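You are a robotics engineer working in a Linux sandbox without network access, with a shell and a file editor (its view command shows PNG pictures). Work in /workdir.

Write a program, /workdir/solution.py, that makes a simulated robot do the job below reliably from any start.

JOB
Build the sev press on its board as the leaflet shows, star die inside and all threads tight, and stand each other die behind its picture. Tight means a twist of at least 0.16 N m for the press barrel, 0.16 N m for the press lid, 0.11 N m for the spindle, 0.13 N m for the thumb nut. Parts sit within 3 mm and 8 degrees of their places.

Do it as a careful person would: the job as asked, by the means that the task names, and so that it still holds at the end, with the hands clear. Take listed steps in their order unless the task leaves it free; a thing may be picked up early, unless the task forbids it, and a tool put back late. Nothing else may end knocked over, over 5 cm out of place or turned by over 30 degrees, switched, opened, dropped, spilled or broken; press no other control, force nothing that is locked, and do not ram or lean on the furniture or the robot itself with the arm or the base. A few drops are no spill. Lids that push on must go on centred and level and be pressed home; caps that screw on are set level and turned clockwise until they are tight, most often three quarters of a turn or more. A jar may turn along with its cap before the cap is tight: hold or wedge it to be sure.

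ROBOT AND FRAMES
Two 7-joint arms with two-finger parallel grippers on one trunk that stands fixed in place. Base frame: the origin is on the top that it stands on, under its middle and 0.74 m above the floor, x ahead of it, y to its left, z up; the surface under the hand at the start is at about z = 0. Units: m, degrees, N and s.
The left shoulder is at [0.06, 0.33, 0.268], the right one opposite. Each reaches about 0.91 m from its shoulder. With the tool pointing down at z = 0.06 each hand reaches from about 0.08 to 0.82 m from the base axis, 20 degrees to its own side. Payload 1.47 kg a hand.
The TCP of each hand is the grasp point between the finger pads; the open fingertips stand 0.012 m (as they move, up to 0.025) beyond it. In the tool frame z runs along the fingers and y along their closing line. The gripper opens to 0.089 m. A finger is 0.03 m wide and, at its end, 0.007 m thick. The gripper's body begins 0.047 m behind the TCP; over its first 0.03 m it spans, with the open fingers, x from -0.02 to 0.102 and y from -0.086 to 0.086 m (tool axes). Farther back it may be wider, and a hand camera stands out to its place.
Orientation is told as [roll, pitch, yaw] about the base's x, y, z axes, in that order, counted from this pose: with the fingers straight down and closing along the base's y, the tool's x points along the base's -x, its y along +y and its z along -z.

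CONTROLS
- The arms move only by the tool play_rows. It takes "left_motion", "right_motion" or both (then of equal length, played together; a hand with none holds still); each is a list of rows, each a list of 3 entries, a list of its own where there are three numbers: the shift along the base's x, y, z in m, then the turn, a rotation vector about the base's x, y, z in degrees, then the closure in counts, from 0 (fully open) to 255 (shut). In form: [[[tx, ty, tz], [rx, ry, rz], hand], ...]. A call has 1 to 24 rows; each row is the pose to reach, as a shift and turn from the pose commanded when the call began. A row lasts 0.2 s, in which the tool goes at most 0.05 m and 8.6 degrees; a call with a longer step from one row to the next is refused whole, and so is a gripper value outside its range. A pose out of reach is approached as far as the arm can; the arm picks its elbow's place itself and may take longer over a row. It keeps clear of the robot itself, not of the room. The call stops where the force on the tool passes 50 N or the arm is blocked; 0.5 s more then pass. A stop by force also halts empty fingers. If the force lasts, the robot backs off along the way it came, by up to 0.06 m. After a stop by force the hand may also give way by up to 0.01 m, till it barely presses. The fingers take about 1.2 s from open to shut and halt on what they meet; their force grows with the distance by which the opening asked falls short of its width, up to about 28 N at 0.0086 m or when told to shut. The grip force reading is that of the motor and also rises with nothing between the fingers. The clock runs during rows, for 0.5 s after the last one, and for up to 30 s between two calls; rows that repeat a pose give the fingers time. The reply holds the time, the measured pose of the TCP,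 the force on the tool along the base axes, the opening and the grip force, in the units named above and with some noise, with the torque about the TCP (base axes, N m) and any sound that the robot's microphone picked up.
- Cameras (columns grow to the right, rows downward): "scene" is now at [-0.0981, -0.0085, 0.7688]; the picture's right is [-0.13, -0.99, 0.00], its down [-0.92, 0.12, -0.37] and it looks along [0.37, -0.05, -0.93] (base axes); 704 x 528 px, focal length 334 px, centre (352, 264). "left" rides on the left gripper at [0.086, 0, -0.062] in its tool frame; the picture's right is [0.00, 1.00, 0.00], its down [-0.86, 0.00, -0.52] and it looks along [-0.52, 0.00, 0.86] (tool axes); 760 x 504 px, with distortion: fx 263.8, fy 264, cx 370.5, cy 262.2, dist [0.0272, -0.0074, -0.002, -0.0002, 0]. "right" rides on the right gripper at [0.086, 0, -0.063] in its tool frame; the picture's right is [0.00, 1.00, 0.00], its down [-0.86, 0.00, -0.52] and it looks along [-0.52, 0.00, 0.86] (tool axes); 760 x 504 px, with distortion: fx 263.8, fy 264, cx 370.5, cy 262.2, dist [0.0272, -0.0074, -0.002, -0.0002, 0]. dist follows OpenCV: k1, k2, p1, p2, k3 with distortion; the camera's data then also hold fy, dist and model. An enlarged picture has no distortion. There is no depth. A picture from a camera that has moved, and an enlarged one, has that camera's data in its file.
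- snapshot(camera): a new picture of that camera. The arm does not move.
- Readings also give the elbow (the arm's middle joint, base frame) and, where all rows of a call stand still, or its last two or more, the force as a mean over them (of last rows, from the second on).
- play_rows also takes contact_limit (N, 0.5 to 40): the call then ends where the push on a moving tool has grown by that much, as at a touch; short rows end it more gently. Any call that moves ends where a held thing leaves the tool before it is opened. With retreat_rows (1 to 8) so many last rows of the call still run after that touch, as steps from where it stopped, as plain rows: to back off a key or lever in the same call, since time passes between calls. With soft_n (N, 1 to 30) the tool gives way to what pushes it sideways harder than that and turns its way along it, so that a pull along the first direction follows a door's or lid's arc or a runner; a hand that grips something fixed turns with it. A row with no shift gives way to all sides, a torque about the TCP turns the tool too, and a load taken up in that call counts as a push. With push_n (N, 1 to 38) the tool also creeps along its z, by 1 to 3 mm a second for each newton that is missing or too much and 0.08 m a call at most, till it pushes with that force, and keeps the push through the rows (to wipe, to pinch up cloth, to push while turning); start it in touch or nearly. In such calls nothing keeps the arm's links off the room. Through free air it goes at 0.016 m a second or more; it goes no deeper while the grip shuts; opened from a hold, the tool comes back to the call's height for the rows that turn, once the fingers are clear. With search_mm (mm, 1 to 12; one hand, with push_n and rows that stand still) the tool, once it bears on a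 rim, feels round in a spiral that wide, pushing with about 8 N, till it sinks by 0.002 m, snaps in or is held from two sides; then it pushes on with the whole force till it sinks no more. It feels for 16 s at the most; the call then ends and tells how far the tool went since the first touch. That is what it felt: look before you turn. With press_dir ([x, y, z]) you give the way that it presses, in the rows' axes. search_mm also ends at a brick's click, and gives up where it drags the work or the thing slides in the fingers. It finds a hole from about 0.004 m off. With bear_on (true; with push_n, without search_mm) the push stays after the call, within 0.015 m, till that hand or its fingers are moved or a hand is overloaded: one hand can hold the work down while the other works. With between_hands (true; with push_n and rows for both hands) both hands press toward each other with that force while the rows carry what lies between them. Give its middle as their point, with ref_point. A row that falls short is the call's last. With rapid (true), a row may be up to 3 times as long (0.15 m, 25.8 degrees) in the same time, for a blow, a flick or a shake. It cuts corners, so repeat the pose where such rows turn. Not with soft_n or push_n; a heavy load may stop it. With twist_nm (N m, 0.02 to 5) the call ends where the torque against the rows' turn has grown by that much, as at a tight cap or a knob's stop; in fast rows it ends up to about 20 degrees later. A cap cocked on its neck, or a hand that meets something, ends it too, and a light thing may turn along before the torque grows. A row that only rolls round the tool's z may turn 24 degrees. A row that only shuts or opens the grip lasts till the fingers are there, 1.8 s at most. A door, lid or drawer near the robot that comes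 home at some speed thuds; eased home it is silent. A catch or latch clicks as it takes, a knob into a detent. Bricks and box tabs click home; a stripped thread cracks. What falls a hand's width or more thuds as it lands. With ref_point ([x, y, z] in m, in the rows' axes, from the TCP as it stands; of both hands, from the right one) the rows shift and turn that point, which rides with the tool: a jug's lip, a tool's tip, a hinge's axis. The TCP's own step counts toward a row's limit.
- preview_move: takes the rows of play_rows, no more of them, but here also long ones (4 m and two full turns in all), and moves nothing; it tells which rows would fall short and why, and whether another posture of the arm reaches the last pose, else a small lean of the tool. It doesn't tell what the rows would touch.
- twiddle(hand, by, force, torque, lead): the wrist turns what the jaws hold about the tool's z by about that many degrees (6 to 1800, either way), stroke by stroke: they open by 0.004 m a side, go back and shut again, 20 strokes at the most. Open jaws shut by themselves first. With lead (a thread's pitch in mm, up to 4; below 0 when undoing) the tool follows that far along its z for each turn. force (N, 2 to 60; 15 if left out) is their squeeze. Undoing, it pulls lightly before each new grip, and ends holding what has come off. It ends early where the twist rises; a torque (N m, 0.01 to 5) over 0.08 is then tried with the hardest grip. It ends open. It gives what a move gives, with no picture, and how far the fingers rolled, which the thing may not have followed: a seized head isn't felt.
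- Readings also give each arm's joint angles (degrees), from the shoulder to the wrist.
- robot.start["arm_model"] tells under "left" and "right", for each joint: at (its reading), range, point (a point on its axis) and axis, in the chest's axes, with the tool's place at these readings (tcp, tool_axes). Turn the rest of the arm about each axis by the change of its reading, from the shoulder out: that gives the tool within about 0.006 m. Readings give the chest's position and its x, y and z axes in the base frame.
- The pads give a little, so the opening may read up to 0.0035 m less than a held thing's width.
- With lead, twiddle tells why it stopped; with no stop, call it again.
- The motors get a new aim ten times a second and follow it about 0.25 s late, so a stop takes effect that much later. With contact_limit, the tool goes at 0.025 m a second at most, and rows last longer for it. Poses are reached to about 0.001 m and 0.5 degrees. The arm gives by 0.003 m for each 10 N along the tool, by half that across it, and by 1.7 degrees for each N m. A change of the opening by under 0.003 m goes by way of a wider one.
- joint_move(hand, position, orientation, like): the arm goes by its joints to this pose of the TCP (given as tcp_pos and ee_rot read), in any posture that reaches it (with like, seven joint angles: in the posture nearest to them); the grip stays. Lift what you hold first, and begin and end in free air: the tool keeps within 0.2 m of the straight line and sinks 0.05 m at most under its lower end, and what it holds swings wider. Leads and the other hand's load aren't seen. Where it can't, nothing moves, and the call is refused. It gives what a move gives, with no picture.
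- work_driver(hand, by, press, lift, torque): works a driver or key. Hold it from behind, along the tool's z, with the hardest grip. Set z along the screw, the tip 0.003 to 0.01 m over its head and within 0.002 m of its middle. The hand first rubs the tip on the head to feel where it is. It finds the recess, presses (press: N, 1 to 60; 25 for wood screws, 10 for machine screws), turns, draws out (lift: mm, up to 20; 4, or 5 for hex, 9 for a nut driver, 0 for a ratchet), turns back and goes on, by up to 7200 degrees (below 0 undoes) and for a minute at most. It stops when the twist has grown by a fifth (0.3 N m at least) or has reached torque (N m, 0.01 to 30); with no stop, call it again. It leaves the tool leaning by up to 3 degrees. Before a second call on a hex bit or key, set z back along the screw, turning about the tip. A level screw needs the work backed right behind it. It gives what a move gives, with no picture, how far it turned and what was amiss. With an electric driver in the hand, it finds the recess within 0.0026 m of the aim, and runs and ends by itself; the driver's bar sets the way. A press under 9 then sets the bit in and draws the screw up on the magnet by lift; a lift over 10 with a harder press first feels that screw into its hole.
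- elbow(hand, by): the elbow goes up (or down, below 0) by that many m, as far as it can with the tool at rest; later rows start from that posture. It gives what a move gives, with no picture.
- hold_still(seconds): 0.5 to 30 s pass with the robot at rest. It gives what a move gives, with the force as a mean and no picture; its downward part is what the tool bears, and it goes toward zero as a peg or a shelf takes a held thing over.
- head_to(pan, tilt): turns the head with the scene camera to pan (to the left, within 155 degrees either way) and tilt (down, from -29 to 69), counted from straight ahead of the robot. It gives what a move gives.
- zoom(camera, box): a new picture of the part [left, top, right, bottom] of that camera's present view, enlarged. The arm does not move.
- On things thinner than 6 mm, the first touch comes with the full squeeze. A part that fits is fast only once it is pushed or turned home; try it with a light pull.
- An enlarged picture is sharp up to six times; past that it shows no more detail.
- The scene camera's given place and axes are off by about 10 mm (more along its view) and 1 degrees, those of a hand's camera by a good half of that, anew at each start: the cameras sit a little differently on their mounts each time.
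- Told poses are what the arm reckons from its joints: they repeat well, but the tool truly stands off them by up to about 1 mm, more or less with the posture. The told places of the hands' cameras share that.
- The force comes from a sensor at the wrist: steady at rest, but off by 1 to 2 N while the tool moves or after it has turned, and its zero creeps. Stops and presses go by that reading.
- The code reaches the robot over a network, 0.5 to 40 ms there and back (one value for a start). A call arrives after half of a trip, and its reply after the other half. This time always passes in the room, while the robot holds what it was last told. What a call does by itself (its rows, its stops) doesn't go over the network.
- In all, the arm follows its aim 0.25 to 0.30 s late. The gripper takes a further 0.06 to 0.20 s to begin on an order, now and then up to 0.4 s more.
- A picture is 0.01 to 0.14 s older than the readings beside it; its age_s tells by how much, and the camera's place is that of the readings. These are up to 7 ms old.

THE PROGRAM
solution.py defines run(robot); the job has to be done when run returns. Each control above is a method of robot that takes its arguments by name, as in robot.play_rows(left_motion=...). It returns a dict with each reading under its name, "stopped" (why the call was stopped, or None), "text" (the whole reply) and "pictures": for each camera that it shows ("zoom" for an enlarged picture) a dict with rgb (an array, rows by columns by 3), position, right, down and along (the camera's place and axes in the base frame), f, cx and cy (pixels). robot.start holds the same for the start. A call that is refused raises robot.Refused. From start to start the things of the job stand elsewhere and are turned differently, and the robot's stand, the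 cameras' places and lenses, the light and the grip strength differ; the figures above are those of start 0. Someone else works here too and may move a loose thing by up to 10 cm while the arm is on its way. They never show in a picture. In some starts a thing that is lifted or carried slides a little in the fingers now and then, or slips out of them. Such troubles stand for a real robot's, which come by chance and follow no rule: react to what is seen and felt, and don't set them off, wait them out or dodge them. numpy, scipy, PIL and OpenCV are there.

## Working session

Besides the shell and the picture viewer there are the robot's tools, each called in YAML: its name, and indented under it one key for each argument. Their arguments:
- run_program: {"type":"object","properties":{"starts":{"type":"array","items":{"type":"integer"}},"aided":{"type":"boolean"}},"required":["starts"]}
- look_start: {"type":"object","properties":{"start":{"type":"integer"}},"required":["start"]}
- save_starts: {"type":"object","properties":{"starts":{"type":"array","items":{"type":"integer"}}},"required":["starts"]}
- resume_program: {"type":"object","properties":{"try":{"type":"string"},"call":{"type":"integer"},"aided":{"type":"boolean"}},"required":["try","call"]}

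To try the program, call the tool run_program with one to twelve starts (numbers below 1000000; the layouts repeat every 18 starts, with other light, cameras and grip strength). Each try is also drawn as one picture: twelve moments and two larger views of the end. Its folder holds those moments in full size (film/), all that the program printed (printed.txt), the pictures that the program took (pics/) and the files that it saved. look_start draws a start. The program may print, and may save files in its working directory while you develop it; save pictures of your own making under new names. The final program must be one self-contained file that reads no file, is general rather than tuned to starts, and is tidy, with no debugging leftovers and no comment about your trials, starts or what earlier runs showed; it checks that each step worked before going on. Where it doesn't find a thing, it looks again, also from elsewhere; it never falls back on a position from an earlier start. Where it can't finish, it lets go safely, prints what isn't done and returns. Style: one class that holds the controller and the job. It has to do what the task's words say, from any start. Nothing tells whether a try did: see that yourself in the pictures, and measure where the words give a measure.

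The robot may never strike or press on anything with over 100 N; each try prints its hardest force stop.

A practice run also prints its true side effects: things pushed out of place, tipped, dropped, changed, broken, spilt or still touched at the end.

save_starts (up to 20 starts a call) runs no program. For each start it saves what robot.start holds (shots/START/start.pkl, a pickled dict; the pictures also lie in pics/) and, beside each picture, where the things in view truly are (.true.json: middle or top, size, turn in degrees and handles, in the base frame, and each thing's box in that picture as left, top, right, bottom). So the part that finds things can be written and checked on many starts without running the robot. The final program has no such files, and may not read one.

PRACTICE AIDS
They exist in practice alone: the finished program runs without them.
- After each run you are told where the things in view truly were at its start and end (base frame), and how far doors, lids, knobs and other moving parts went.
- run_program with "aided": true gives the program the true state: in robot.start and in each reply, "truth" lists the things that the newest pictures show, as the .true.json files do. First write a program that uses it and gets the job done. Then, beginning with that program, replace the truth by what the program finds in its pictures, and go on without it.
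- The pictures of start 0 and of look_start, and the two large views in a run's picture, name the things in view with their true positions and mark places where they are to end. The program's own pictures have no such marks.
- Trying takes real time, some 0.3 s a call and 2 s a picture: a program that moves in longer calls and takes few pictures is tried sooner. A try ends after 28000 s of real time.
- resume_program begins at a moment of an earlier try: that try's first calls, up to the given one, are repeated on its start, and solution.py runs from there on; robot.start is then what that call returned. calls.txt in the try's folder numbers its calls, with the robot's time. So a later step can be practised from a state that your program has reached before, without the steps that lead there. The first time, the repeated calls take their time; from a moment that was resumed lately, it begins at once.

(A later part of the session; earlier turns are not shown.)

```bash
cd /workdir; cat src/c_vision.py src/d_arm.py
```

```text
# ---------------------------------------------------------------- pictures
# A view is a dict: rgb, camera (its pose: right, down, along), f and centre, and what is worked
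# out from the picture when it is first needed.

def told_camera(picture):
    axes = np.array([picture["right"], picture["down"], picture["along"]]).T
    return pose(picture["position"], Rotation.from_matrix(axes).as_matrix())


def pixels(view, seen):
    """The pixels of points that are given in the camera's frame."""
    return seen[..., :2] / np.maximum(seen[..., 2:], 1e-3) * view["f"] + view["centre"]


def project(view, points):
    return pixels(view, carry(inverse(view["camera"]), points))


def inside(view, at, margin=3):
    height, width = view["rgb"].shape[:2]
    return (at[..., 0] > margin) & (at[..., 0] < width - margin) & (at[..., 1] > margin) & (at[..., 1] < height - margin)


def pixel_size(view, point):
    return max(carry(inverse(view["camera"]), point)[2], 0.02) / view["f"]


def sample(image, at):
    at = np.clip(at, -9, 9999).astype(np.float32)
    return np.concatenate([cv2.remap(image, part[..., 0], part[..., 1], cv2.INTER_LINEAR)
                           for part in np.array_split(at, 1 + len(at) // 30000)])


def smooth(view):
    if "smooth" not in view:
        view["smooth"] = cv2.GaussianBlur(16 * np.sqrt(view["rgb"].astype(np.float32)), (0, 0), 0.9)
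    return view["smooth"]


def edge_field(view, blur):
    """Two channels that tell, by doubled angles, how clear an edge is at each pixel and how it runs."""
    if "field" not in view:
        gx, gy = (cv2.Sobel(smooth(view), cv2.CV_32F, *order) / 8 for order in ((1, 0), (0, 1)))
        xx, yy, xy = (gx * gx).sum(2), (gy * gy).sum(2), (gx * gy).sum(2)
        view["field"] = np.dstack([xx - yy, 2 * xy]) / (xx + yy + 9)[..., None]
    return cv2.GaussianBlur(view["field"], (0, 0), blur)


def colours(view):
    """For each colour, how well each pixel matches it, judged against the table's own colour."""
    if "colours" not in view:
        log = np.log(cv2.GaussianBlur(view["rgb"].astype(np.float32), (0, 0), 0.8) + 8)
        tones = np.dstack([log[..., 0] - log[..., 2], log[..., 1] - log[..., 2], log.mean(2)])
        spots = project(view, np.array([(x, y, 0) for x in np.arange(0, 0.62, 0.01) for y in np.arange(-0.6, 0.6, 0.01)]))
        spots = spots[inside(view, spots)]
        table = sample(tones, spots[None])[0] if len(spots) > 50 else tones[::9, ::9].reshape(-1, 3)
        tones -= np.median(table[table[:, 0] <= np.percentile(table[:, 0], 10) + 0.15], axis=0)
        warmth, yellow, light = np.moveaxis(tones, 2, 0)

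        def ramp(value, nought, one):
            return np.clip((value - nought) / (one - nought), 0, 1).astype(np.float32)

        warm, share = ramp(warmth, 0.45, 0.7), yellow / np.maximum(warmth, 0.3)
        view["colours"] = dict(
            table=ramp(np.abs(warmth), 0.28, 0.16), warm=warm, brass=warm * ramp(share, 0.52, 0.6),
            red=ramp(warmth, 0.45, 0.6) * ramp(share, 0.42, 0.33), bright=ramp(light, 0.1, 0.4) * ramp(warmth, 0.25, 0.4),
            grey=ramp(warmth, 0.17, 0.28) * ramp(warmth, 0.75, 0.55) * ramp(light, -0.3, 0))
    return view["colours"]


def outline(shape, at, eye):
    """A model's edges at this pose, with the lines where its round walls turn away from the eye."""
    edges = [shape["edges"]]
    x, y, _ = carry(inverse(at), eye) / MM
    for radius, low, high in shape["limbs"]:
        if np.hypot(x, y) > 1.2 * radius:
            for side in (-1, 1):
                a = np.arctan2(y, x) + side * np.arccos(radius / np.hypot(x, y))
                foot = radius * np.cos(a), radius * np.sin(a)
                edges.append(line((*foot, low), (*foot, high), 3 + round((high - low) / 6)))
    return moved(at, np.vstack(edges))


def in_sight(view, points, own, others):
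    """Which points are in the picture and hidden neither by their own solids nor by others."""
    rays = view["camera"][:3, 3] - points
    lengths = np.linalg.norm(rays, axis=1)
    steps = np.geomspace(0.001, min(0.35, max(lengths.min() - 0.03, 0.01)), 48)
    along = points[:, None] + (rays / lengths[:, None])[:, None] * steps[:, None]
    middle = along.mean(0)
    spread = np.linalg.norm(along - middle, axis=2).max(0)
    others = [solid for solid in others if (distance([solid], middle) < spread + 0.003).any()]
    return (inside(view, project(view, points)) & (distance(own, along) > -0.3 * MM).all(1)
            & (distance(others, along) > np.minimum(0.05 * steps, 1.5 * MM) - 0.5 * MM).all(1))


def visible_edges(view, shape, at, others):
    """The edge samples that the view shows, in the model's own frame."""
    edges = outline(shape, at, view["camera"][:3, 3])
    return moved(inverse(at), edges[in_sight(view, edges[:, :3], placed(at, shape["solids"]), others)])


def normals(view, edges):
    along = project(view, edges[:, :3] + 1e-4 * edges[:, 3:]) - project(view, edges[:, :3])
    along /= np.linalg.norm(along, axis=1)[:, None] + 1e-12
    return np.c_[along[:, 1], -along[:, 0]]


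def edge_score(view, edges, offsets, field):
    """How well these edges lie on the picture's edges, for each of the offsets."""
    x, y = normals(view, edges).T
    seen = carry(inverse(view["camera"]), edges[:, :3]) + (offsets @ view["camera"][:3, :3])[:, None]
    found = sample(field, pixels(view, seen))
    return (found[..., 0] * (x * x - y * y) + found[..., 1] * 2 * x * y).mean(1)


def paint_score(view, shape, at, offsets):
    """How well a model's colours match the picture, for each of the offsets."""
    score = np.ones(len(offsets))
    for colour, points in shape["paint"]:
        seen = carry(inverse(view["camera"]) @ at, points) + (offsets @ view["camera"][:3, :3])[:, None]
        score *= sample(colours(view)[colour], pixels(view, seen)).mean(1)
    return score


def square_grid(reach, step):
    ticks = np.arange(-int(reach / step), int(reach / step) + 1) * step
    return np.array([(x, y, 0) for x in ticks for y in ticks])


def search_edges(view, edges, at, reach, swing, plane=np.eye(3)):
    """The pose, within reach along the plane and within swing degrees about its normal, that fits best."""
    size = pixel_size(view, carry(at, edges[:, :3].mean(0)))
    arm = np.linalg.norm(np.cross(edges[:, :3] @ at[:3, :3].T, plane[:, 2]), axis=1).max()
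    edges = edges[::1 + len(edges) // 160]
    while True:
        step = max(reach / 12, 1.5 * size)
        angle = np.degrees(1.5 * step / arm)
        offsets, field, trials = square_grid(reach, step) @ plane.T, edge_field(view, step / size / 2), []
        for k in range(-int(swing / angle), int(swing / angle) + 1):
            turned = nudged(at, np.r_[0, 0, 0, plane[:, 2] * np.radians(k * angle)])
            scores = edge_score(view, moved(turned, edges), offsets, field)
            trials.append((scores.max(), pose(offsets[scores.argmax()]) @ turned))
        at = max(trials, key=lambda trial: trial[0])[1]
        if step <= 3 * size:
            return at
        reach, swing = 2.5 * step, min(swing, 1.5 * angle)


def match_edges(view, edges, reach):
    """For each sample the gap in pixels to the picture's edge (nan if none), and how it changes
    as the sample shifts."""
    at, across = project(view, edges[:, :3]), normals(view, edges)
    along = np.c_[-across[:, 1], across[:, 0]]
    steps = np.arange(-reach - 1.5, reach + 1.6, 0.5)
    profile = sum(sample(smooth(view), (at + k * along)[:, None] + across[:, None] * steps[:, None]) for k in (-1.5, 0, 1.5))
    slope = np.linalg.norm(profile[:, 2:] - profile[:, :-2], axis=2) / 3
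    before, peak, after, steps = slope[:, :-2], slope[:, 1:-1], slope[:, 2:], steps[2:-2]
    merit = np.sqrt(peak) * np.exp(-0.5 * (steps / reach) ** 2) * ((peak >= before) & (peak >= after) & (peak > 2.5))
    best = np.arange(len(at)), merit.argmax(1)
    gap = steps[best[1]] + 0.25 * (before - after)[best] / np.minimum((before - 2 * peak + after)[best], -1e-6)
    seen = carry(inverse(view["camera"]), edges[:, :3])
    change = np.c_[across, -(across * seen[:, :2]).sum(1) / seen[:, 2]] * view["f"] / seen[:, 2:]
    return np.where(merit[best] > 0, gap, np.nan), change @ view["camera"][:3, :3].T


def edge_equations(view, edges, about, reach):
    """Weighted normal equations for the step about a point that brings the edges onto the picture's."""
    gap, change = match_edges(view, edges, reach)
    found, gap = ~np.isnan(gap), np.nan_to_num(gap)
    rows = np.c_[change, np.cross(edges[:, :3] - about, change)]
    weights = found / (1 + (gap / (0.3 * reach)) ** 2) ** 2 * min(1, 60 / len(edges)) / (0.25 * reach) ** 2
    return rows.T * weights @ rows, rows.T * weights @ gap


def tolerance(view, point):
    """How many pixels an edge may be off its model and still count."""
    return max(1.2, 0.3 * MM / pixel_size(view, point))


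def agreement(view, edges):
    """The share of these edges that the picture bears out."""
    if not len(edges):
        return 0.0
    near = tolerance(view, edges[:, :3].mean(0))
    return np.mean(np.abs(np.nan_to_num(match_edges(view, edges, 1.6 * near)[0], nan=99)) < near)


def fit_edges(view, edges, at, prior, slack):
    """Refines a pose; slack tells how far it may stray from the prior (a 6 x 6 covariance).
    Gives the pose and its agreement with the picture."""
    near = tolerance(view, carry(at, edges[:, :3].mean(0)))
    stiffness = np.linalg.inv(slack)
    for reach in np.array([4, 4, 3, 3, 2, 2, 1.6, 1.6]) * near:
        matrix, vector = edge_equations(view, moved(at, edges), at[:3, 3], reach)
        at = nudged(at, np.linalg.solve(matrix + stiffness, vector + stiffness @ step_between(at, prior)))
    return at, agreement(view, moved(at, edges))


def slack_of(millimetres, degrees, axes=np.eye(3)):
    """A covariance from the likely errors along and about these axes."""
    both = np.kron(np.eye(2), axes)
    return both @ np.diag(np.r_[np.array(millimetres) * MM, np.radians(degrees)] ** 2) @ both.T


def candidates(view, shape, rests, spots, count):
    """The poses on these spots where a model's colours match best, for each way it may rest."""
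    spots = spots[inside(view, project(view, spots + shape["middle"][2] * UP))]
    found = []
    for rest, period in rests if len(spots) else ():
        angle = max(np.degrees(0.008 / shape["radius"]), 3)
        for yaw in np.arange(0, period, angle) if period else [0]:
            at = turn("z", yaw) @ rest
            scores = paint_score(view, shape, at, spots)
            found += [(scores[i], pose(spots[i]) @ at) for i in np.argsort(-scores)[:60] if scores[i] > 0.12]
    best = []
    for score, at in sorted(found, key=lambda item: -item[0]):
        if len(best) < count and all(np.linalg.norm(at[:3, 3] - other[:3, 3]) > 0.4 * shape["radius"] for other in best):
            best.append(at)
    return best


def detect(view, shape, rests, spots, others, depth_error):
    """The best match of a model in a view, as (merit, pose), or None."""
    best = None
    for guess in candidates(view, shape, rests, spots, 4):
        edges = visible_edges(view, shape, guess, others)
        if len(edges) < 0.25 * len(shape["edges"]) or distance(others, carry(guess, shape["middle"])) < 0:
            continue
        at = search_edges(view, edges, guess, 0.012, np.degrees(0.016 / shape["radius"]))
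        at, share = fit_edges(view, edges, at, at, slack_of((5, 5, depth_error), (0.3, 0.3, 5)))
        eye = view["camera"][:3, 3]
        merit = share * paint_score(view, shape, at, np.zeros((1, 3)))[0] ** 0.5
        at[:3, 3] = eye + (at[:3, 3] - eye) * (eye[2] - guess[2, 3]) / (eye[2] - at[2, 3])
        if best is None or merit > best[0]:
            best = merit, at
    return best


# ---------------------------------------------------------------- the arms

def spin(axis, radians):
    cross = np.array([[0, -axis[2], axis[1]], [axis[2], 0, -axis[0]], [-axis[1], axis[0], 0]])
    return np.eye(3) + np.sin(radians) * cross + (1 - np.cos(radians)) * cross @ cross


def arm_chain(arm, angles):
    """The tool's pose, and the joints' points and axes, at these joint angles."""
    a, points, axes = arm["chest"], [], []
    for point, axis, angle in zip(arm["point"], arm["axis"], np.radians(angles - arm["at"])):
        points.append(carry(a, point))
        axes.append(a[:3, :3] @ axis)
        turned = spin(axis, angle)
        a = a @ pose(point - turned @ point, turned)
    return a @ arm["tool"], np.array(points), np.array(axes)


def arm_solve(arm, target, angles, wrist=None):
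    """Joint angles near the given ones for this tool pose, with joint 5 near wrist if that is
    given; None if there are none. The joints' ranges aren't heeded."""
    angles = np.array(angles, float)
    for _ in range(60):
        tool, points, axes = arm_chain(arm, angles)
        miss = step_between(tool, target) * [1, 1, 1, 0.3, 0.3, 0.3]
        jacobian = np.r_[np.cross(axes, tool[:3, 3] - points).T, 0.3 * axes.T]
        if wrist is not None:
            jacobian = np.r_[jacobian, [[0, 0, 0.002, 0, 0, 0, 0], [0, 0, 0, 0, 0.006, 0, 0]]]
            miss = np.r_[miss, np.radians([-0.002 * angles[2], 0.006 * (wrist - angles[4])])]
        step = np.degrees(np.linalg.solve(jacobian.T @ jacobian + 2e-5 * np.eye(7), jacobian.T @ miss))
        angles += step * min(1, 20 / (np.abs(step).max() + 1e-9))
        if np.abs(step).max() < 0.1:
            break
    return angles if np.linalg.norm(miss[:6]) < 0.002 else None


def joint_room(arm, angles):
    """How many degrees each joint is from the end of its range."""
    return np.minimum(angles - arm["range"][:, 0], arm["range"][:, 1] - angles)


def segment_points(a, b, count):
    return a + np.linspace(0, 1, count)[:, None] * (b - a)


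def between(a, b, length, degrees):
    """Evenly spaced poses from a (left out) to b."""
    step = step_between(a, b)
    count = max(1, int(np.ceil(max(np.linalg.norm(step[:3]) / length, np.degrees(np.linalg.norm(step[3:])) / degrees) - 1e-6)))
    return [nudged(a, step * (i + 1) / count) for i in range(count)]


def along(start, waypoints, length, degrees):
    return [p for a, b in zip([start] + waypoints, waypoints) for p in between(a, b, length, degrees)]


def as_rows(start, poses, closure):
    steps = [step_between(start, p) for p in poses]
    return [[s[:3].tolist(), np.degrees(s[3:]).tolist(), closure] for s in steps]
```

```bash
cd /workdir; cat src/e_controller.py
```

```text
# ---------------------------------------------------------------- the job

HANDS = ("left", "right")
SIDE = {"left": 1, "right": -1}
BODY = [tube(66, (0, 335), x=60, y=y) for y in (330, -330)] + [tube(52, (0, 130)), box((-130, 62), (-32, 32), (100, 900))]
LOOSE = ("cross handle", "press barrel", "die ring", "press lid", "piston", "thumb nut")
FIXTURES = ("board", "leaflet", "die holder", "parts holder")
SHUT = 255
HIGH = 0.35
FOUND = 0.55
# How each part is held: the fingertips' height over its origin, its width there, the opening to come
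# with and the opening to let go with (mm), and the step between the tool's possible yaws on it.
GRIPS = {
    "die ring": (8.8, 59, 80, 68, 60), "star die": (-2.8, 50.8, 68, 60, 30), "press barrel": (62, 52, 76, 64, 30),
    "piston": (62, 14, 40, 17.5, 30), "press lid": (3, 60, 82, 70, 30), "spindle": (67, 22, 44, 34, 30),
    "cross handle": (4.5, 22, 44, 32, 180), "thumb nut": (3, 25, 46, 35, 30),
    **dict.fromkeys(SPARE_DIES, (0, 3, 24, 14, 180))}
RESTING = slack_of((4, 4, 0.6), (0.2, 0.2, 4))


def easy_yaw(hand, point):
    """The tool's yaw at which the last joint is in the middle of its range."""
    return np.degrees(np.arctan2(point[1] - SIDE[hand] * 0.33, point[0] - 0.06)) + 180


class SevPress:
    """The controller of the two arms and the job that it does."""

    def __init__(self, robot):
        self.robot = robot
        self.readings = dict(robot.start)
        self.bias = {hand: np.zeros(3) for hand in HANDS}
        self.arms = {hand: self.arm_model(hand) for hand in HANDS}
        self.aim = {hand: self.tool(hand) for hand in HANDS}
        self.closure = dict.fromkeys(HANDS, 0)
        self.lens = {name: dict(f=p["f"], centre=np.array([p["cx"], p["cy"]]), size=np.array(p["rgb"].shape[1::-1]))
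                     for name, p in robot.start["pictures"].items()}
        self.mount = {hand: inverse(self.tool(hand)) @ told_camera(robot.start["pictures"][hand]) for hand in HANDS}
        self.head = told_camera(robot.start["pictures"]["scene"])
        self.correction = {name: np.eye(4) for name in self.lens}
        self.things = {}
        self.held = {}
        self.calibrated = False
        self.carrier = {}
        self.built = []

    # ---- readings

    def call(self, control, **arguments):
        reply = getattr(self.robot, control)(**arguments)
        self.readings.update(reply)
        return reply

    def arm_model(self, hand):
        told = self.readings["arm_model"][hand]
        arm = {key: np.array(told[key], float) for key in ("point", "axis", "at", "range")}
        arm["axis"] /= np.linalg.norm(arm["axis"], axis=1)[:, None]
        arm["tool"] = pose(told["tcp"], Rotation.from_matrix(np.array(told["tool_axes"]).T).as_matrix())
        arm["chest"] = pose(self.readings["chest position"])
        return arm

    def tool(self, hand):
        """The tool's pose, less the small offset between its reading and the told places of its camera."""
        place = self.readings[hand + "_tcp_pos"] + self.bias[hand]
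        return pose(place) @ turn("xyz", self.readings[hand + "_ee_rot"]) @ turn("y", 180)

    def angles(self, hand):
        return np.array(self.readings[hand + "_joint angles"])

    def opening(self, hand):
        return self.readings[hand + "_grip_width"]

    def place(self, name, at):
        """Notes a thing's new pose; what it carries goes with it."""
        for rider in [rider for rider, carrier in self.carrier.items() if carrier == name]:
            self.place(rider, at @ inverse(self.things[name]) @ self.things[rider])
        self.things[name] = at

    def solids(self, without=()):
        """The robot's own columns and all things that stand somewhere."""
        return BODY + [solid for name, at in self.things.items() if name not in without
                       for solid in placed(at, MODELS[name]["solids"])]

    # ---- moving

    def play(self, hand, poses, **options):
        """Plays these poses as rows, and gives the reason if it was stopped on the way."""
        for first in range(0, len(poses), 24):
            part = poses[first:first + 24]
            reply = self.call("play_rows", **{hand + "_motion": as_rows(self.aim[hand], part, self.closure[hand])}, **options)
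            self.aim[hand] = self.tool(hand) if reply["stopped"] or "push_n" in options else part[-1]
            if reply["stopped"]:
                return reply["stopped"]
        return None

    def move(self, hand, *waypoints, length=0.035, rest=2, **options):
        poses = along(self.aim[hand], list(waypoints), length, 8.4)
        return self.play(hand, poses + poses[-1:] * rest, **options)

    def steer(self, hand, target, length=0.005, **options):
        """Moves on to a target, making up for how far the arm now lags behind its aim."""
        return self.move(hand, nudged(target, step_between(self.tool(hand), self.aim[hand])), length=length, rest=3, **options)

    def lift(self, hand, height, length=0.02):
        return self.move(hand, shift(z=height) @ self.aim[hand], length=length)

    def grip(self, hand, opening):
        self.closure[hand] = int(np.clip(round(SHUT * (1 - opening / 0.0893)), 0, SHUT))
        self.play(hand, [self.aim[hand]] * 2)

    def hand_skin(self, hand, opening, bare=False):
        """Points on the hand and on what it holds, in the tool's frame."""
        points = [skin_of(solid, 0.014) for solid in hand_solids(opening) + [CAMERA_SOLID]]
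        if hand in self.held and not bare:
            name, at = self.held[hand]
            points.append(carry(at, MODELS[name]["skin"]))
        return np.vstack(points)

    @staticmethod
    def clearance(skin, poses, solids):
        points = np.vstack([carry(p, skin) for p in poses])
        hubs = np.array([carry(p, skin.mean(0)) for p in poses])
        reach = np.linalg.norm(skin - skin.mean(0), axis=1).max() + 0.03
        return min(0.03, distance([s for s in solids if distance([s], hubs).min() < reach], points).min())

    def follow(self, hand, angles, waypoints):
        """The joint angles at the end of these waypoints, or None if the arm can't go through them."""
        arm, room = self.arms[hand], placed(self.things.get("leaflet", shift(z=-9)), MODELS["leaflet"]["solids"])
        needed = np.minimum([5, 3, 5, 2, 5, 5, 12], joint_room(arm, angles) - 1)
        for p in along(arm_chain(arm, angles)[0], waypoints, 0.04, 20):
            angles = arm_solve(arm, p, angles)
            if angles is None or (joint_room(arm, angles) < needed).any() or angles[3] < 25:
                return None
            joints = arm_chain(arm, angles)[1]
            if distance(room, np.vstack([segment_points(joints[3], joints[4], 6), joints[6]])).min() < 0.06:
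                return None
        return angles

    def in_reach(self, hand, waypoints):
        poses = along(self.aim[hand], waypoints, 0.3, 90)[:24]
        return "every row is in reach" in self.call("preview_move", **{hand + "_motion": as_rows(self.aim[hand], poses, 0)})["text"]

    def route(self, hand, start, angles, target, then=()):
        """Waypoints (up, across, down) to the target, clear of all things, from which the arm can
        go on through the poses `then`; None if there are none."""
        skin, solids = self.hand_skin(hand, self.opening(hand)), self.solids()
        spin_step = step_between(start, target)[3:]
        angle = np.linalg.norm(spin_step)
        spins = [spin_step] + ([spin_step * (1 - 2 * np.pi / angle)] if angle > 0.5 else [])
        near = np.linalg.norm(target[:2, 3] - start[:2, 3]) < 0.01 and angle < 0.1
        if not near and self.clearance(skin, between(shift(z=0.1) @ target, target, 0.03, 9), solids) < 0.008:
            return None
        for detour, spin_step in itertools.product((0, 0.12), spins):
            for extra in (0, 0.025, 0.05, 0.08, 0.12, 0.17, 0.23, 0.3):
                height = max(start[2, 3], target[2, 3]) + extra
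                a, b = np.r_[start[:2, 3], height], np.r_[target[:2, 3], height]
                across = [nudged(pose(a + (b - a) * k + [detour * np.sin(np.pi * k), 0, 0], start[:3, :3]),
                                 np.r_[0, 0, 0, spin_step * k]) for k in np.linspace(0, 1, 5)]
                if near or self.clearance(skin, along(across[0], across, 0.03, 15), solids) > 0.015:
                    if self.follow(hand, angles, across + [target, *then]) is not None:
                        return across + [target]
                    break
        return None

    def homes(self, hand):
        """Poses with postures, high over the table, from which the arm sets out: one with the wrist
        inside the tool, and two with it outside, for things close to the shoulder."""
        arm, side = self.arms[hand], SIDE[hand]
        park = pointing_down((0.34, side * 0.46, HIGH), 180 + side * 25)
        homes = [(park, arm_solve(arm, park, [-25, -30, 0, 130, 0, 80, 0], 0))]
        for wrist in (160, -160):
            angles = np.array([wrist / 8, -20, -wrist / 8, 131, wrist, -67, 0])
            at = arm_chain(arm, angles)[0]
            at = pointing_down(np.r_[at[:2, 3], HIGH], tool_yaw(at))
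            homes.append((at, arm_solve(arm, at, angles, wrist)))
        return homes

    def rise(self, hand):
        """Takes the hand straight up over everything, or up and toward its shoulder."""
        start = self.aim[hand]
        inward = np.array([0.36, SIDE[hand] * 0.33, 0]) - start[:3, 3] * [1, 1, 0]
        for share in (0, 0.3, 0.6, 1):
            waypoints = [shift(z=max(0, 0.2 - start[2, 3])) @ start, pose(inward * share + max(0, HIGH - start[2, 3]) * UP) @ start]
            if self.in_reach(hand, waypoints):
                break
        if start[2, 3] < HIGH - 0.01:
            self.move(hand, *waypoints, length=0.045, rest=0)

    def go_home(self, hand, home):
        at, angles = home
        if np.abs(self.angles(hand) - angles).max() > 8:
            self.rise(hand)
            self.call("joint_move", hand=hand, position=at[:3, 3].tolist(), like=angles.tolist(),
                      orientation=Rotation.from_matrix((at @ turn("y", 180))[:3, :3]).as_euler("xyz", degrees=True).tolist())
            self.aim[hand] = self.tool(hand)

    def park(self, hand):
        self.go_home(hand, self.homes(hand)[0])

    def travel(self, options):
        """Goes to the first of these (hand, target, poses to go on through) that can be reached, by way
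        of a home if need be. Gives its number, or None."""
        for home in (None, 0, 1, 2):
            for number, (hand, target, then) in enumerate(options):
                start, angles = (self.aim[hand], self.angles(hand)) if home is None else self.homes(hand)[home]
                waypoints = self.route(hand, start, angles, target, then)
                if waypoints is None:
                    continue
                self.park(HANDS[1 - HANDS.index(hand)])
                if home is not None:
                    try:
                        self.go_home(hand, (start, angles))
                    except self.robot.Refused:
                        continue
                if self.in_reach(hand, waypoints + list(then)):
                    stopped = self.move(hand, *waypoints, length=0.03 if hand in self.held else 0.045, rest=3)
                    if stopped:
                        raise RuntimeError(f"the {hand} arm was stopped on its way: {stopped}")
                    return number
        return None

    # ---- seeing

    def look(self, camera, point=None, radius=None, part=(0, 0, 1, 1)):
        """An enlarged view of what lies within radius of a point, or of a part of the camera's picture."""
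        lens = self.lens[camera]
        frame = np.array(part) * np.tile(lens["size"], 2)
        if point is not None:
            told = self.head if camera == "scene" else self.tool(camera) @ self.mount[camera]
            seen = carry(inverse(told @ self.correction[camera]), point)
            half = lens["size"] / 2 * np.clip(2 * lens["f"] * radius * np.linalg.norm(seen) / seen[2] ** 2 / lens["size"][1], 1 / 6, 1)
            middle = np.clip(pixels(lens, seen), half, lens["size"] - half)
            frame = np.r_[middle - half, middle + half]
        picture = self.call("zoom", camera=camera, box=[round(v) for v in frame])["pictures"]["zoom"]
        told = told_camera(picture)
        view = dict(name=camera, rgb=picture["rgb"], f=picture["f"], centre=np.array([picture["cx"], picture["cy"]]) - 0.5,
                    told=told, camera=told @ self.correction[camera], hands=[])
        if camera == "scene":
            self.head = told
        else:
            view["tool"], view["read"] = told @ inverse(self.mount[camera]), self.tool(camera)
            if self.calibrated:
                self.bias[camera] += 0.3 * (view["tool"] - view["read"])[:3, 3]
        for hand in HANDS:
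            tool = view["tool"] if hand == camera else self.tool(hand)
            view["hands"] += placed(tool, hand_solids(self.opening(hand)))
        return view

    def occluders(self, view, name):
        solids = self.solids(without=[name]) + view["hands"]
        for hand, (held, at) in self.held.items():
            if held != name:
                solids += placed(view.get("tool", self.tool(hand)) @ at, MODELS[held]["solids"])
        return solids

    def measure(self, view, name, guess, reach, swing=0, slack=RESTING, plane=np.eye(3)):
        """Fits a thing near a guessed pose. Gives the pose and the share of its edges that were seen."""
        shape, others = MODELS[name], self.occluders(view, name)
        at, share = guess, 0
        for searched in (False, True):
            edges = visible_edges(view, shape, at, others)
            if len(edges) < 20:
                return guess, 0
            if searched:
                at, share = fit_edges(view, edges, at, at, slack)
            else:
                at = search_edges(view, edges, at, reach, swing, plane)
        return at, share

    def search(self, views, names, near=None):
        """Finds these things in the views, the clearest first; near limits it to (point, radius)."""
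        found = []
        for name, view in itertools.product(names, views):
            shape = MODELS[name]
            centre, radius = near or ((0.3, 0, 0), 0.7)
            spots = square_grid(radius, np.clip(shape["radius"] / 8, 0.004, 0.01)) + np.r_[centre[:2], 0]
            spots = spots[(spots[:, 0] > -0.15) & (spots[:, 0] < 0.78)]
            match = detect(view, shape, [(np.eye(4), shape["period"])], spots, self.occluders(view, name),
                           1.5 if self.calibrated else 8)
            if match and match[0] > (0.4 if name == "leaflet" else 0.5):
                found.append((*match, name))
        for merit, at, name in sorted(found, key=lambda item: -item[0]):
            if name not in self.things and distance(self.solids(), carry(at, MODELS[name]["skin"] * 0.8) + 2 * MM * UP).min() > 0:
                self.things[name] = at

    def survey(self, names):
        """Looks over the table for these things: from the head and the parked hands, then from elsewhere."""
        for name in names:
            self.things.pop(name, None)
        for hand in HANDS:
            self.park(hand)
        views = [self.look("scene", np.array([0.3, y, 0]), 0.32) for y in (0.25, -0.25)]
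        views += [self.look(hand, np.array([0.25, SIDE[hand] * 0.4, 0]), 0.2) for hand in HANDS]
        for _ in range(2):
            self.search(views, [name for name in names if name not in self.things])
        for (x, y, yaw), hand in itertools.product(((0.25, 0.12, 180), (0.4, 0.25, 90), (0.2, 0.55, 270), (0.42, 0.45, 0)), HANDS):
            missing = [name for name in names if name not in self.things]
            if missing and self.travel([(hand, pointing_down((x, SIDE[hand] * y, 0.32), SIDE[hand] * yaw), [])]) is not None:
                self.search([self.look(hand, part=(0.12, 0, 0.88, 0.76))], missing)
        missing = [name for name in names if name not in self.things]
        if missing:
            raise RuntimeError("can't find the " + ", ".join(missing))

    def adjust(self, views, board_slack):
        """Corrects a camera's place on its mount, and the board's pose, by views of the board."""
        camera, board, sightings = views[0]["name"], self.things["board"], []
        for view in views:
            at, _ = self.measure(view, "board", board, 0.035, 5, slack_of((20, 20, 20), (2, 2, 3)))
            at, share = self.measure(view, "board", at, 0.002, 0, slack_of((20, 20, 20), (2, 2, 3)))
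            if share > FOUND:
                edges = moved(at, visible_edges(view, MODELS["board"], at, self.occluders(view, "board")))
                spread = np.linalg.inv(edge_equations(view, edges, at[:3, 3], 2)[0]) + slack_of([0.25] * 3, [0.04] * 3)
                sightings.append((view["told"], inverse(view["camera"]) @ at, np.linalg.inv(np.linalg.cholesky(spread))))
        if len(sightings) < min(len(views), 3):
            return False

        def misses(x):
            return np.concatenate([weight @ step_between(nudged(board, x[6:]), told @ nudged(np.eye(4), x[:6]) @ seen)
                                   for told, seen, weight in sightings]
                                  + [x[:6] / ([0.01] * 3 + [0.02] * 3), x[6:] / np.sqrt(np.diag(board_slack))])

        result = least_squares(misses, np.zeros(12), x_scale=0.001)
        if np.abs(result.fun).max() > 6:
            return False
        self.correction[camera] = nudged(np.eye(4), result.x[:6])
        self.things["board"] = nudged(board, result.x[6:])
        return True

    def calibrate(self, hand):
        """Views the board from three sides to learn where the hand's camera truly sits."""
        for _ in range(3):
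            board = self.things["board"]
            self.things["board"] = shift(*board[:2, 3]) @ turn("z", yaw_of(board))
            middle, views, used = np.r_[board[:2, 3], 0.024], [], []
            for wish in (-90, 0, 90):
                yaws = sorted(range(-150, 151, 30), key=lambda yaw: abs(yaw - wish))
                yaws = [yaw for yaw in yaws if all(abs(wrap(yaw - other)) >= 60 for other in used)]
                targets = [pointing_down(middle + 0.17 * UP, easy_yaw(hand, middle) + yaw) @ shift(x=0.04) for yaw in yaws]
                number = self.travel([(hand, target, []) for target in targets])
                if number is not None:
                    views.append(self.look(hand, middle, 0.13))
                    used.append(yaws[number])
            if len(views) == 3 and self.adjust(views, slack_of((30, 30, 0.01), (0.01, 0.01, 5))):
                rows = np.vstack([np.c_[view["read"][:3, :3], np.eye(3, 2)] for view in views])
                gaps = np.concatenate([(view["told"] - view["read"])[:3, 3] for view in views])
                offsets = np.linalg.lstsq(rows, gaps, rcond=None)[0]
                axes = Rotation.from_matrix([(inverse(view["read"]) @ view["told"])[:3, :3] for view in views]).mean()
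                self.mount[hand] = pose(offsets[:3], axes.as_matrix())
                self.bias[hand][:2] += offsets[3:]
                return
            self.survey(["board"])
        raise RuntimeError(f"can't calibrate the {hand} camera")
```

```bash
cd /workdir; cat src/f_job.py; cat dev/harness.py dev/build.sh dev/sh.sh; cat solution.py | tail -80
```

```text
    def prepare(self):
        self.call("head_to", pan=0, tilt=62)
        self.head = self.look("scene")["told"]
        self.survey(["board", "leaflet"])
        for hand in HANDS:
            self.calibrate(hand)
        self.park("right")
        self.adjust([self.look("scene", self.things["board"][:3, 3], 0.14)], slack_of([0.1] * 3, [0.02] * 3))
        self.calibrated = True
        self.survey(FIXTURES[1:] + LOOSE)
        for name, at in (("star die", shift(y=-0.04, z=0.0255)), ("spindle", shift(y=0.04, z=0.012))):
            self.things[name], self.carrier[name] = self.things["parts holder"] @ at, "parts holder"

    # ---- taking

    def look_at(self, hand, name, at, margin=0.012):
        return self.look(hand, carry(at, MODELS[name]["middle"]), MODELS[name]["radius"] + margin)

    def locate(self, hand, name, reach):
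        """Measures a thing that stands, with a hand's camera. Tells whether it was there."""
        guess = self.things[name]
        at, share = self.measure(self.look_at(hand, name, guess, reach + 0.004), name, guess, reach, 6 if MODELS[name]["period"] else 0)
        if share > FOUND:
            self.place(name, at)
        return share > FOUND

    @staticmethod
    def grasps(name, at):
        tips, width, _, _, step = GRIPS[name]
        place = at[:3, 3] + (tips * MM + finger_tip(width * MM)) * UP
        return [pointing_down(place, yaw_of(at) + yaw) for yaw in range(0, 360, step)]

    def ranked(self, name, choices, opening, wish=0):
        """The (hand, pose) choices at which the hand has room, the easiest first."""
        costs, solids = [], self.solids(without=[name, "board", "die holder", "parts holder", *self.built])
        for hand, tool in choices:
            room = self.clearance(self.hand_skin(hand, opening, bare=True), [tool, shift(z=0.03) @ tool], solids)
            reach = np.hypot(tool[0, 3] - 0.06, tool[1, 3] - SIDE[hand] * 0.33)
            off = abs(wrap(tool_yaw(tool) - easy_yaw(hand, tool[:3, 3]) - wish))
            if room > 0.003:
                costs.append((off / 90 + 8 * abs(reach - 0.4) + 150 * max(0, 0.018 - room), hand, tool))
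        return [choice[1:] for choice in sorted(costs, key=lambda choice: choice[0])]

    def take(self, name, hands=HANDS):
        tips, width, opening, _, _ = GRIPS[name]
        top = (carry(self.things[name], MODELS[name]["skin"])[:, 2].max() - self.things[name][2, 3]) - tips * MM
        choices = self.ranked(name, itertools.product(hands, self.grasps(name, self.things[name])), opening * MM)
        number = self.travel([(hand, shift(z=max(top + 0.03, 0.14 - tool[2, 3])) @ tool, [tool]) for hand, tool in choices])
        hand, tool = choices[number]
        self.grip(hand, opening * MM)
        marker = "die holder" if name in SPARE_DIES else name

        def nearest():
            if not MODELS[name]["period"] and name not in SPARE_DIES:
                return pose(self.grasps(name, self.things[name])[0][:3, 3], tool[:3, :3])
            return min(self.grasps(name, self.things[name]), key=lambda p: abs(wrap(yaw_of(p) - yaw_of(tool))))

        self.locate(hand, marker, 0.012)
        self.move(hand, shift(z=top + 0.008) @ nearest(), length=0.02, rest=3)
        self.locate(hand, marker, 0.004)
        self.steer(hand, shift(z=top + 0.003) @ nearest())
        self.steer(hand, nearest(), contact_limit=6)
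        self.grip(hand, 0)
        view = self.look_at(hand, name, self.things[name])
        at, share = self.measure(view, name, self.things[name], 0.002, 0, slack_of((0.2 if name in SPARE_DIES else 2, 2, 0.2), (0.2, 0.2, 2), view["tool"][:3, :3]))
        self.held[hand] = name, inverse(view["tool"]) @ at
        del self.things[name]
        self.carrier.pop(name, None)
        self.lift(hand, 0.045 if name == "spindle" else 0.03, length=0.01)
        self.check_hold(hand)
        return hand

    def check_hold(self, hand):
        name, within = self.held[hand]
        view = self.look_at(hand, name, self.tool(hand) @ within)
        axes, guess = view["tool"][:3, :3], view["tool"] @ within
        before = agreement(view, moved(guess, visible_edges(view, MODELS[name], guess, self.occluders(view, name))))
        at, share = self.measure(view, name, guess, 0.008, 3, slack_of((2, 0.5, 2), (0.4, 2, 0.5), axes), axes[:, [2, 0, 1]])
        if share > before + 0.1:
            self.held[hand] = name, inverse(view["tool"]) @ at
        return [before, share, np.round(step_between(within, inverse(view["tool"]) @ at) * [1000, 1000, 1000, 57, 57, 57], 1)]

    # ---- putting

    def bring(self, hand, mate, seat, entry, wish=0):
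        """Carries what the hand holds over its seat, which is told in its mate's frame. Gives the seat as it is turned."""
        name, within = self.held[hand]
        seats = [pose(seat[:3, 3]) @ turn("z", yaw) @ pose(axes=seat[:3, :3]) for yaw in range(0, 360, GRIPS[name][4])]
        choices = self.ranked(name, [(hand, self.things[mate] @ seat @ inverse(within)) for seat in seats], GRIPS[name][3] * MM, wish)
        number = self.travel([(hand, shift(z=entry + 0.025) @ tool, [tool]) for hand, tool in choices])
        seat = inverse(self.things[mate]) @ choices[number][1] @ within
        for height, reach in ((0.012, 0.006), (0.003, 0.002)):
            self.check_hold(hand)
            if height > 0.01 or mate == "board":
                self.locate(hand, "board", reach)
            if mate != "board":
                self.locate(hand, mate, 0.002)
            self.steer(hand, shift(z=entry + height) @ self.things[mate] @ seat @ inverse(self.held[hand][1]))
        return self.things[mate] @ seat

    def lower(self, hand, seat, limit=4):
        self.steer(hand, seat @ inverse(self.held[hand][1]), length=0.002, contact_limit=limit)
        self.check_hold(hand)
        return (self.tool(hand) @ self.held[hand][1] - seat)[2, 3]

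    def let_go(self, hand, at):
        name, _ = self.held.pop(hand)
        self.things[name], self.carrier[name] = at, "board"
        self.built.append(name)
        self.grip(hand, GRIPS[name][3] * MM)
        self.lift(hand, 0.05, length=0.01)
import sys,os,time,pickle,functools,traceback,glob
import numpy as np,cv2
import job
from job import *
np.set_printoptions(precision=4,suppress=True,linewidth=200)
def ps(a):
    a=np.asarray(a);z=a[:3,2]
    return '(%.1f %.1f %.1f y%.1f t%.1f,%.1f)'%(*(a[:3,3]*1000),yaw_of(a),*np.degrees(np.arcsin(np.clip(z[:2],-1,1))))
def fmt(x):
    if isinstance(x,np.ndarray): return ps(x) if x.shape==(4,4) else (str(x) if x.size<8 else '..')
    if isinstance(x,dict): return 'v%s'%x.get('id') if 'rgb' in x else '{..}'
    if isinstance(x,(list,tuple)): return '['+' '.join(fmt(y) for y in x[:4])+(' +%d'%(len(x)-4) if len(x)>4 else '')+']'
    if isinstance(x,(float,np.floating)): return '%.4g'%x
    return str(x)
def rundir(r): return glob.glob('/workdir/runs/%03d_*'%r)[0] if isinstance(r,int) else '/workdir/runs/%03d_start%d'%tuple(r)
class Proxy:
    def __init__(s,r,n=0): s._r=r;s.n=n;s.h='left';s.start=r.start;s.Refused=r.Refused
    def __getattr__(s,k):
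        def f(**kw):
            s.n+=1
            try: r=getattr(s._r,k)(**kw)
            except s.Refused as e: log(f'  #{s.n} {k} REFUSED {e}');raise
            if k in('zoom','snapshot'): return r
            if k=='preview_move':
                if 'every row' not in r['text']: log(f'  #{s.n} preview',r['text'])
                return r
            h=kw.get('hand') or ('left' if 'left_motion' in kw else 'right' if 'right_motion' in kw else getattr(s,'h','left'));s.h=h
            o={a:b for a,b in kw.items() if not a.endswith('_motion') and a not in('hand','like','position','orientation')}
            m=kw.get(h+'_motion');extra=[l for l in r['text'].split('\n') if not l.startswith(('clock','left_','right_','chest','head pan','left joints allow','right joints allow'))]
            log(f"  #{s.n} t{r['clock']} {k[:5]} {h[0]}{len(m) if m else ''} {o or ''} p{np.round(np.array(r[h+'_tcp_pos'])*1000,1).tolist()} r{r[h+'_ee_rot']} F{r.get(h+'_mean force',r[h+'_contact_force'])} Tz{r[h+'_ft_torque'][2]} w{r[h+'_grip_width']*1000:.1f}/{r[h+'_gripper_force']} q{[round(x) for x in r[h+'_joint angles']]}",*extra)
            return r
        return f
OUT=None;T0=time.time()
def log(*a): print(*a,file=OUT,flush=True)
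QUIET={'call','arm_model','tool','angles','opening','solids','play','move','lift','grip','hand_skin','clearance','follow','in_reach','route','homes','occluders','look','park','go_home','rise','look_at','ranked','locate'}
STATE=['aim','closure','lens','mount','head','correction','things','held','slot','built','arms']
class Dev(SevPress):
    def __init__(s,robot,resume=None):
        global OUT;OUT=open('out.txt','w');os.makedirs('v',exist_ok=True);s.nv=0;s.depth=0
        if resume is None: SevPress.__init__(s,Proxy(robot))
        else:
            s.__dict__.update(pickle.load(open(rundir(resume[0])+'/cp_%d.pkl'%resume[1],'rb')));s.robot=Proxy(robot,resume[1])
        s.truth={t['name']:t for t in robot.start.get('truth',[])}
    def checkpoint(s,tag=''):
        d={k:v for k,v in s.__dict__.items() if k not in('robot','depth')};d['readings']={k:v for k,v in s.readings.items() if k!='pictures'}
        pickle.dump(d,open('cp_%d.pkl'%s.robot.n,'wb'));log('CHECKPOINT',s.robot.n,tag,'real %.0f'%(time.time()-T0))
    def look(s,*a,**k):
        v=SevPress.look(s,*a,**k);s.nv+=1;v['id']=s.robot.n
        for t in s.readings.get('truth',[]) or []: s.truth[t['name']]=t
        d={k:x for k,x in v.items() if k!='rgb'};d.update(things=dict(s.things),held=dict(s.held),truth=dict(s.truth))
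        pickle.dump(d,open('v/%d.pkl'%v['id'],'wb'))
        return v
    def tr(s,*names):
        for n in names:
            t=s.truth.get({'board':'press board'}.get(n,n))
            at=s.things.get(n)
            for h,(m,w) in s.held.items():
                if m==n: at=s.tool(h)@w
            log('    TRUTH',n,ps(at) if at is not None else None,t and {k:v for k,v in t.items() if k not in('name','size','box','boxes')})
    def report(s):
        for n,at in s.things.items():
            t=s.truth.get({'board':'press board','leaflet':'sev press leaflet'}.get(n,n))
            log('   ',n,ps(at),(t['centre'],t['yaw'],t['tilt'],t['foot_top_z']) if t else '')
def wrapm(name,f):
    @functools.wraps(f)
    def g(s,*a,**k):
        n0=s.robot.n;leaf=name in('measure','search','adjust')
        if not leaf: log(' '*s.depth+'>',name,*[fmt(x) for x in a],*[f'{p}={fmt(x)}' for p,x in k.items()])
        s.depth+=1
        try: r=f(s,*a,**k)
        finally: s.depth-=1
        if leaf: log(' '*s.depth+'=',name,*[fmt(x) for x in a[:3]],'->',fmt(r))
        elif r is not None: log(' '*s.depth+'<',name,fmt(r))
        return r
    return g
for name,f in list(vars(SevPress).items()):
    if callable(f) and not isinstance(f,staticmethod) and not name.startswith('_') and name not in QUIET: setattr(Dev,name,wrapm(name,f))
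_detect=job.detect
def detect_logged(view,shape,*a):
    r=_detect(view,shape,*a)
    if r and OUT and r[0]>0.4: log('      detect',fmt(view),[n for n,m in MODELS.items() if m is shape][0],fmt(r))
    return r
job.detect=detect_logged
def guarded(f):
    def g(robot):
        try: f(robot)
        except Exception: log(traceback.format_exc());print(traceback.format_exc()[-600:])
        log('real %.0f'%(time.time()-T0))
    return g
def loadview(run,i):
    d=rundir(run);v=pickle.load(open(f'{d}/v/{i}.pkl','rb'))
    ids=sorted(int(os.path.basename(p)[:-4]) for p in glob.glob(d+'/v/*.pkl'));pics=sorted(glob.glob(d+'/pics/*_zoom.png'),key=lambda p:int(os.path.basename(p).split('_')[0]))
    v['rgb']=cv2.imread(pics[ids.index(i)-len(ids)])[...,::-1].copy();return v
#!/bin/bash
cat /workdir/src/*.py > /workdir/dev/job.py
#!/bin/bash
# short log
sed 's/ q\[[^]]*\]//; s/.foot_top_z.://; s/.centre.://; s/.tilt.:/t/; s/.yaw.:/y/; s/play_ //; s/ -> \[/ /; s/measure \(v[0-9]* [a-z ]*\) ([^)]*)/\1/; s/stopped in row/STOP/; s/, /,/g; s/-0\.0\b/0/g; s/\b0\.0\b/0/g' "$@" | grep -v ' travel\|> check_hold\|> steer\|> place\|< steer' | cut -c1-${W:-170}
import sys; sys.path.insert(0,'/workdir/dev')
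from harness import *
@guarded
def run(robot):
    s=Dev(robot,(14,358)); h='right'
    r=s.call('twiddle',hand=h,by=120,lead=4,torque=0.15,force=28); s.aim[h]=s.tool(h); s.look(h); s.tr('spindle'); 
    s.grip(h,0)
    for k in range(5): s.play(h,[s.aim[h]@turn('z',3)]*3)
    s.let_go(h,pose(s.things['press lid'][:3,3]-0.008*UP)); s.locate(h,'spindle',0.003); s.tr('spindle','board'); s.checkpoint('spindle in')
    s.things['spindle']=pose(s.things['spindle'][:3,3])@turn('z',s.truth['spindle']['yaw'])
    h=s.take('cross handle',['left']); s.tr('cross handle')
    GRIPS['cross handle']=(4.5,22,44,32,90)
    seat=s.bring(h,'spindle',shift(z=0.078),0.018,0); log('left',s.lower(h,seat)); s.tr('cross handle','spindle'); s.let_go(h,seat); s.locate(h,'cross handle',0.003);s.tr('cross handle','spindle');s.checkpoint('handle on')
    h=s.take('thumb nut',['left']); s.tr('thumb nut')
    seat=s.bring(h,'spindle',shift(z=0.090),0.010,60); log('left',s.lower(h,seat)); s.tr('thumb nut','spindle'); s.checkpoint('nut touch')
    for k in range(7):
        r=s.call('twiddle',hand=h,by=360,lead=1,torque=0.08,force=20); s.aim[h]=s.tool(h); s.look(h,part=(0.3,0.1,0.7,0.6)); s.tr('thumb nut'); s.checkpoint()
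        if r['stopped']: break
    r=s.call('twiddle',hand=h,by=120,lead=1,torque=0.17,force=28); s.aim[h]=s.tool(h); s.look(h); s.tr('thumb nut','spindle'); 
    s.grip(h,0)
    for k in range(5): s.play(h,[s.aim[h]@turn('z',3)]*3)
    s.let_go(h,seat);s.locate(h,'thumb nut',0.003);s.tr('thumb nut','spindle','cross handle')
```

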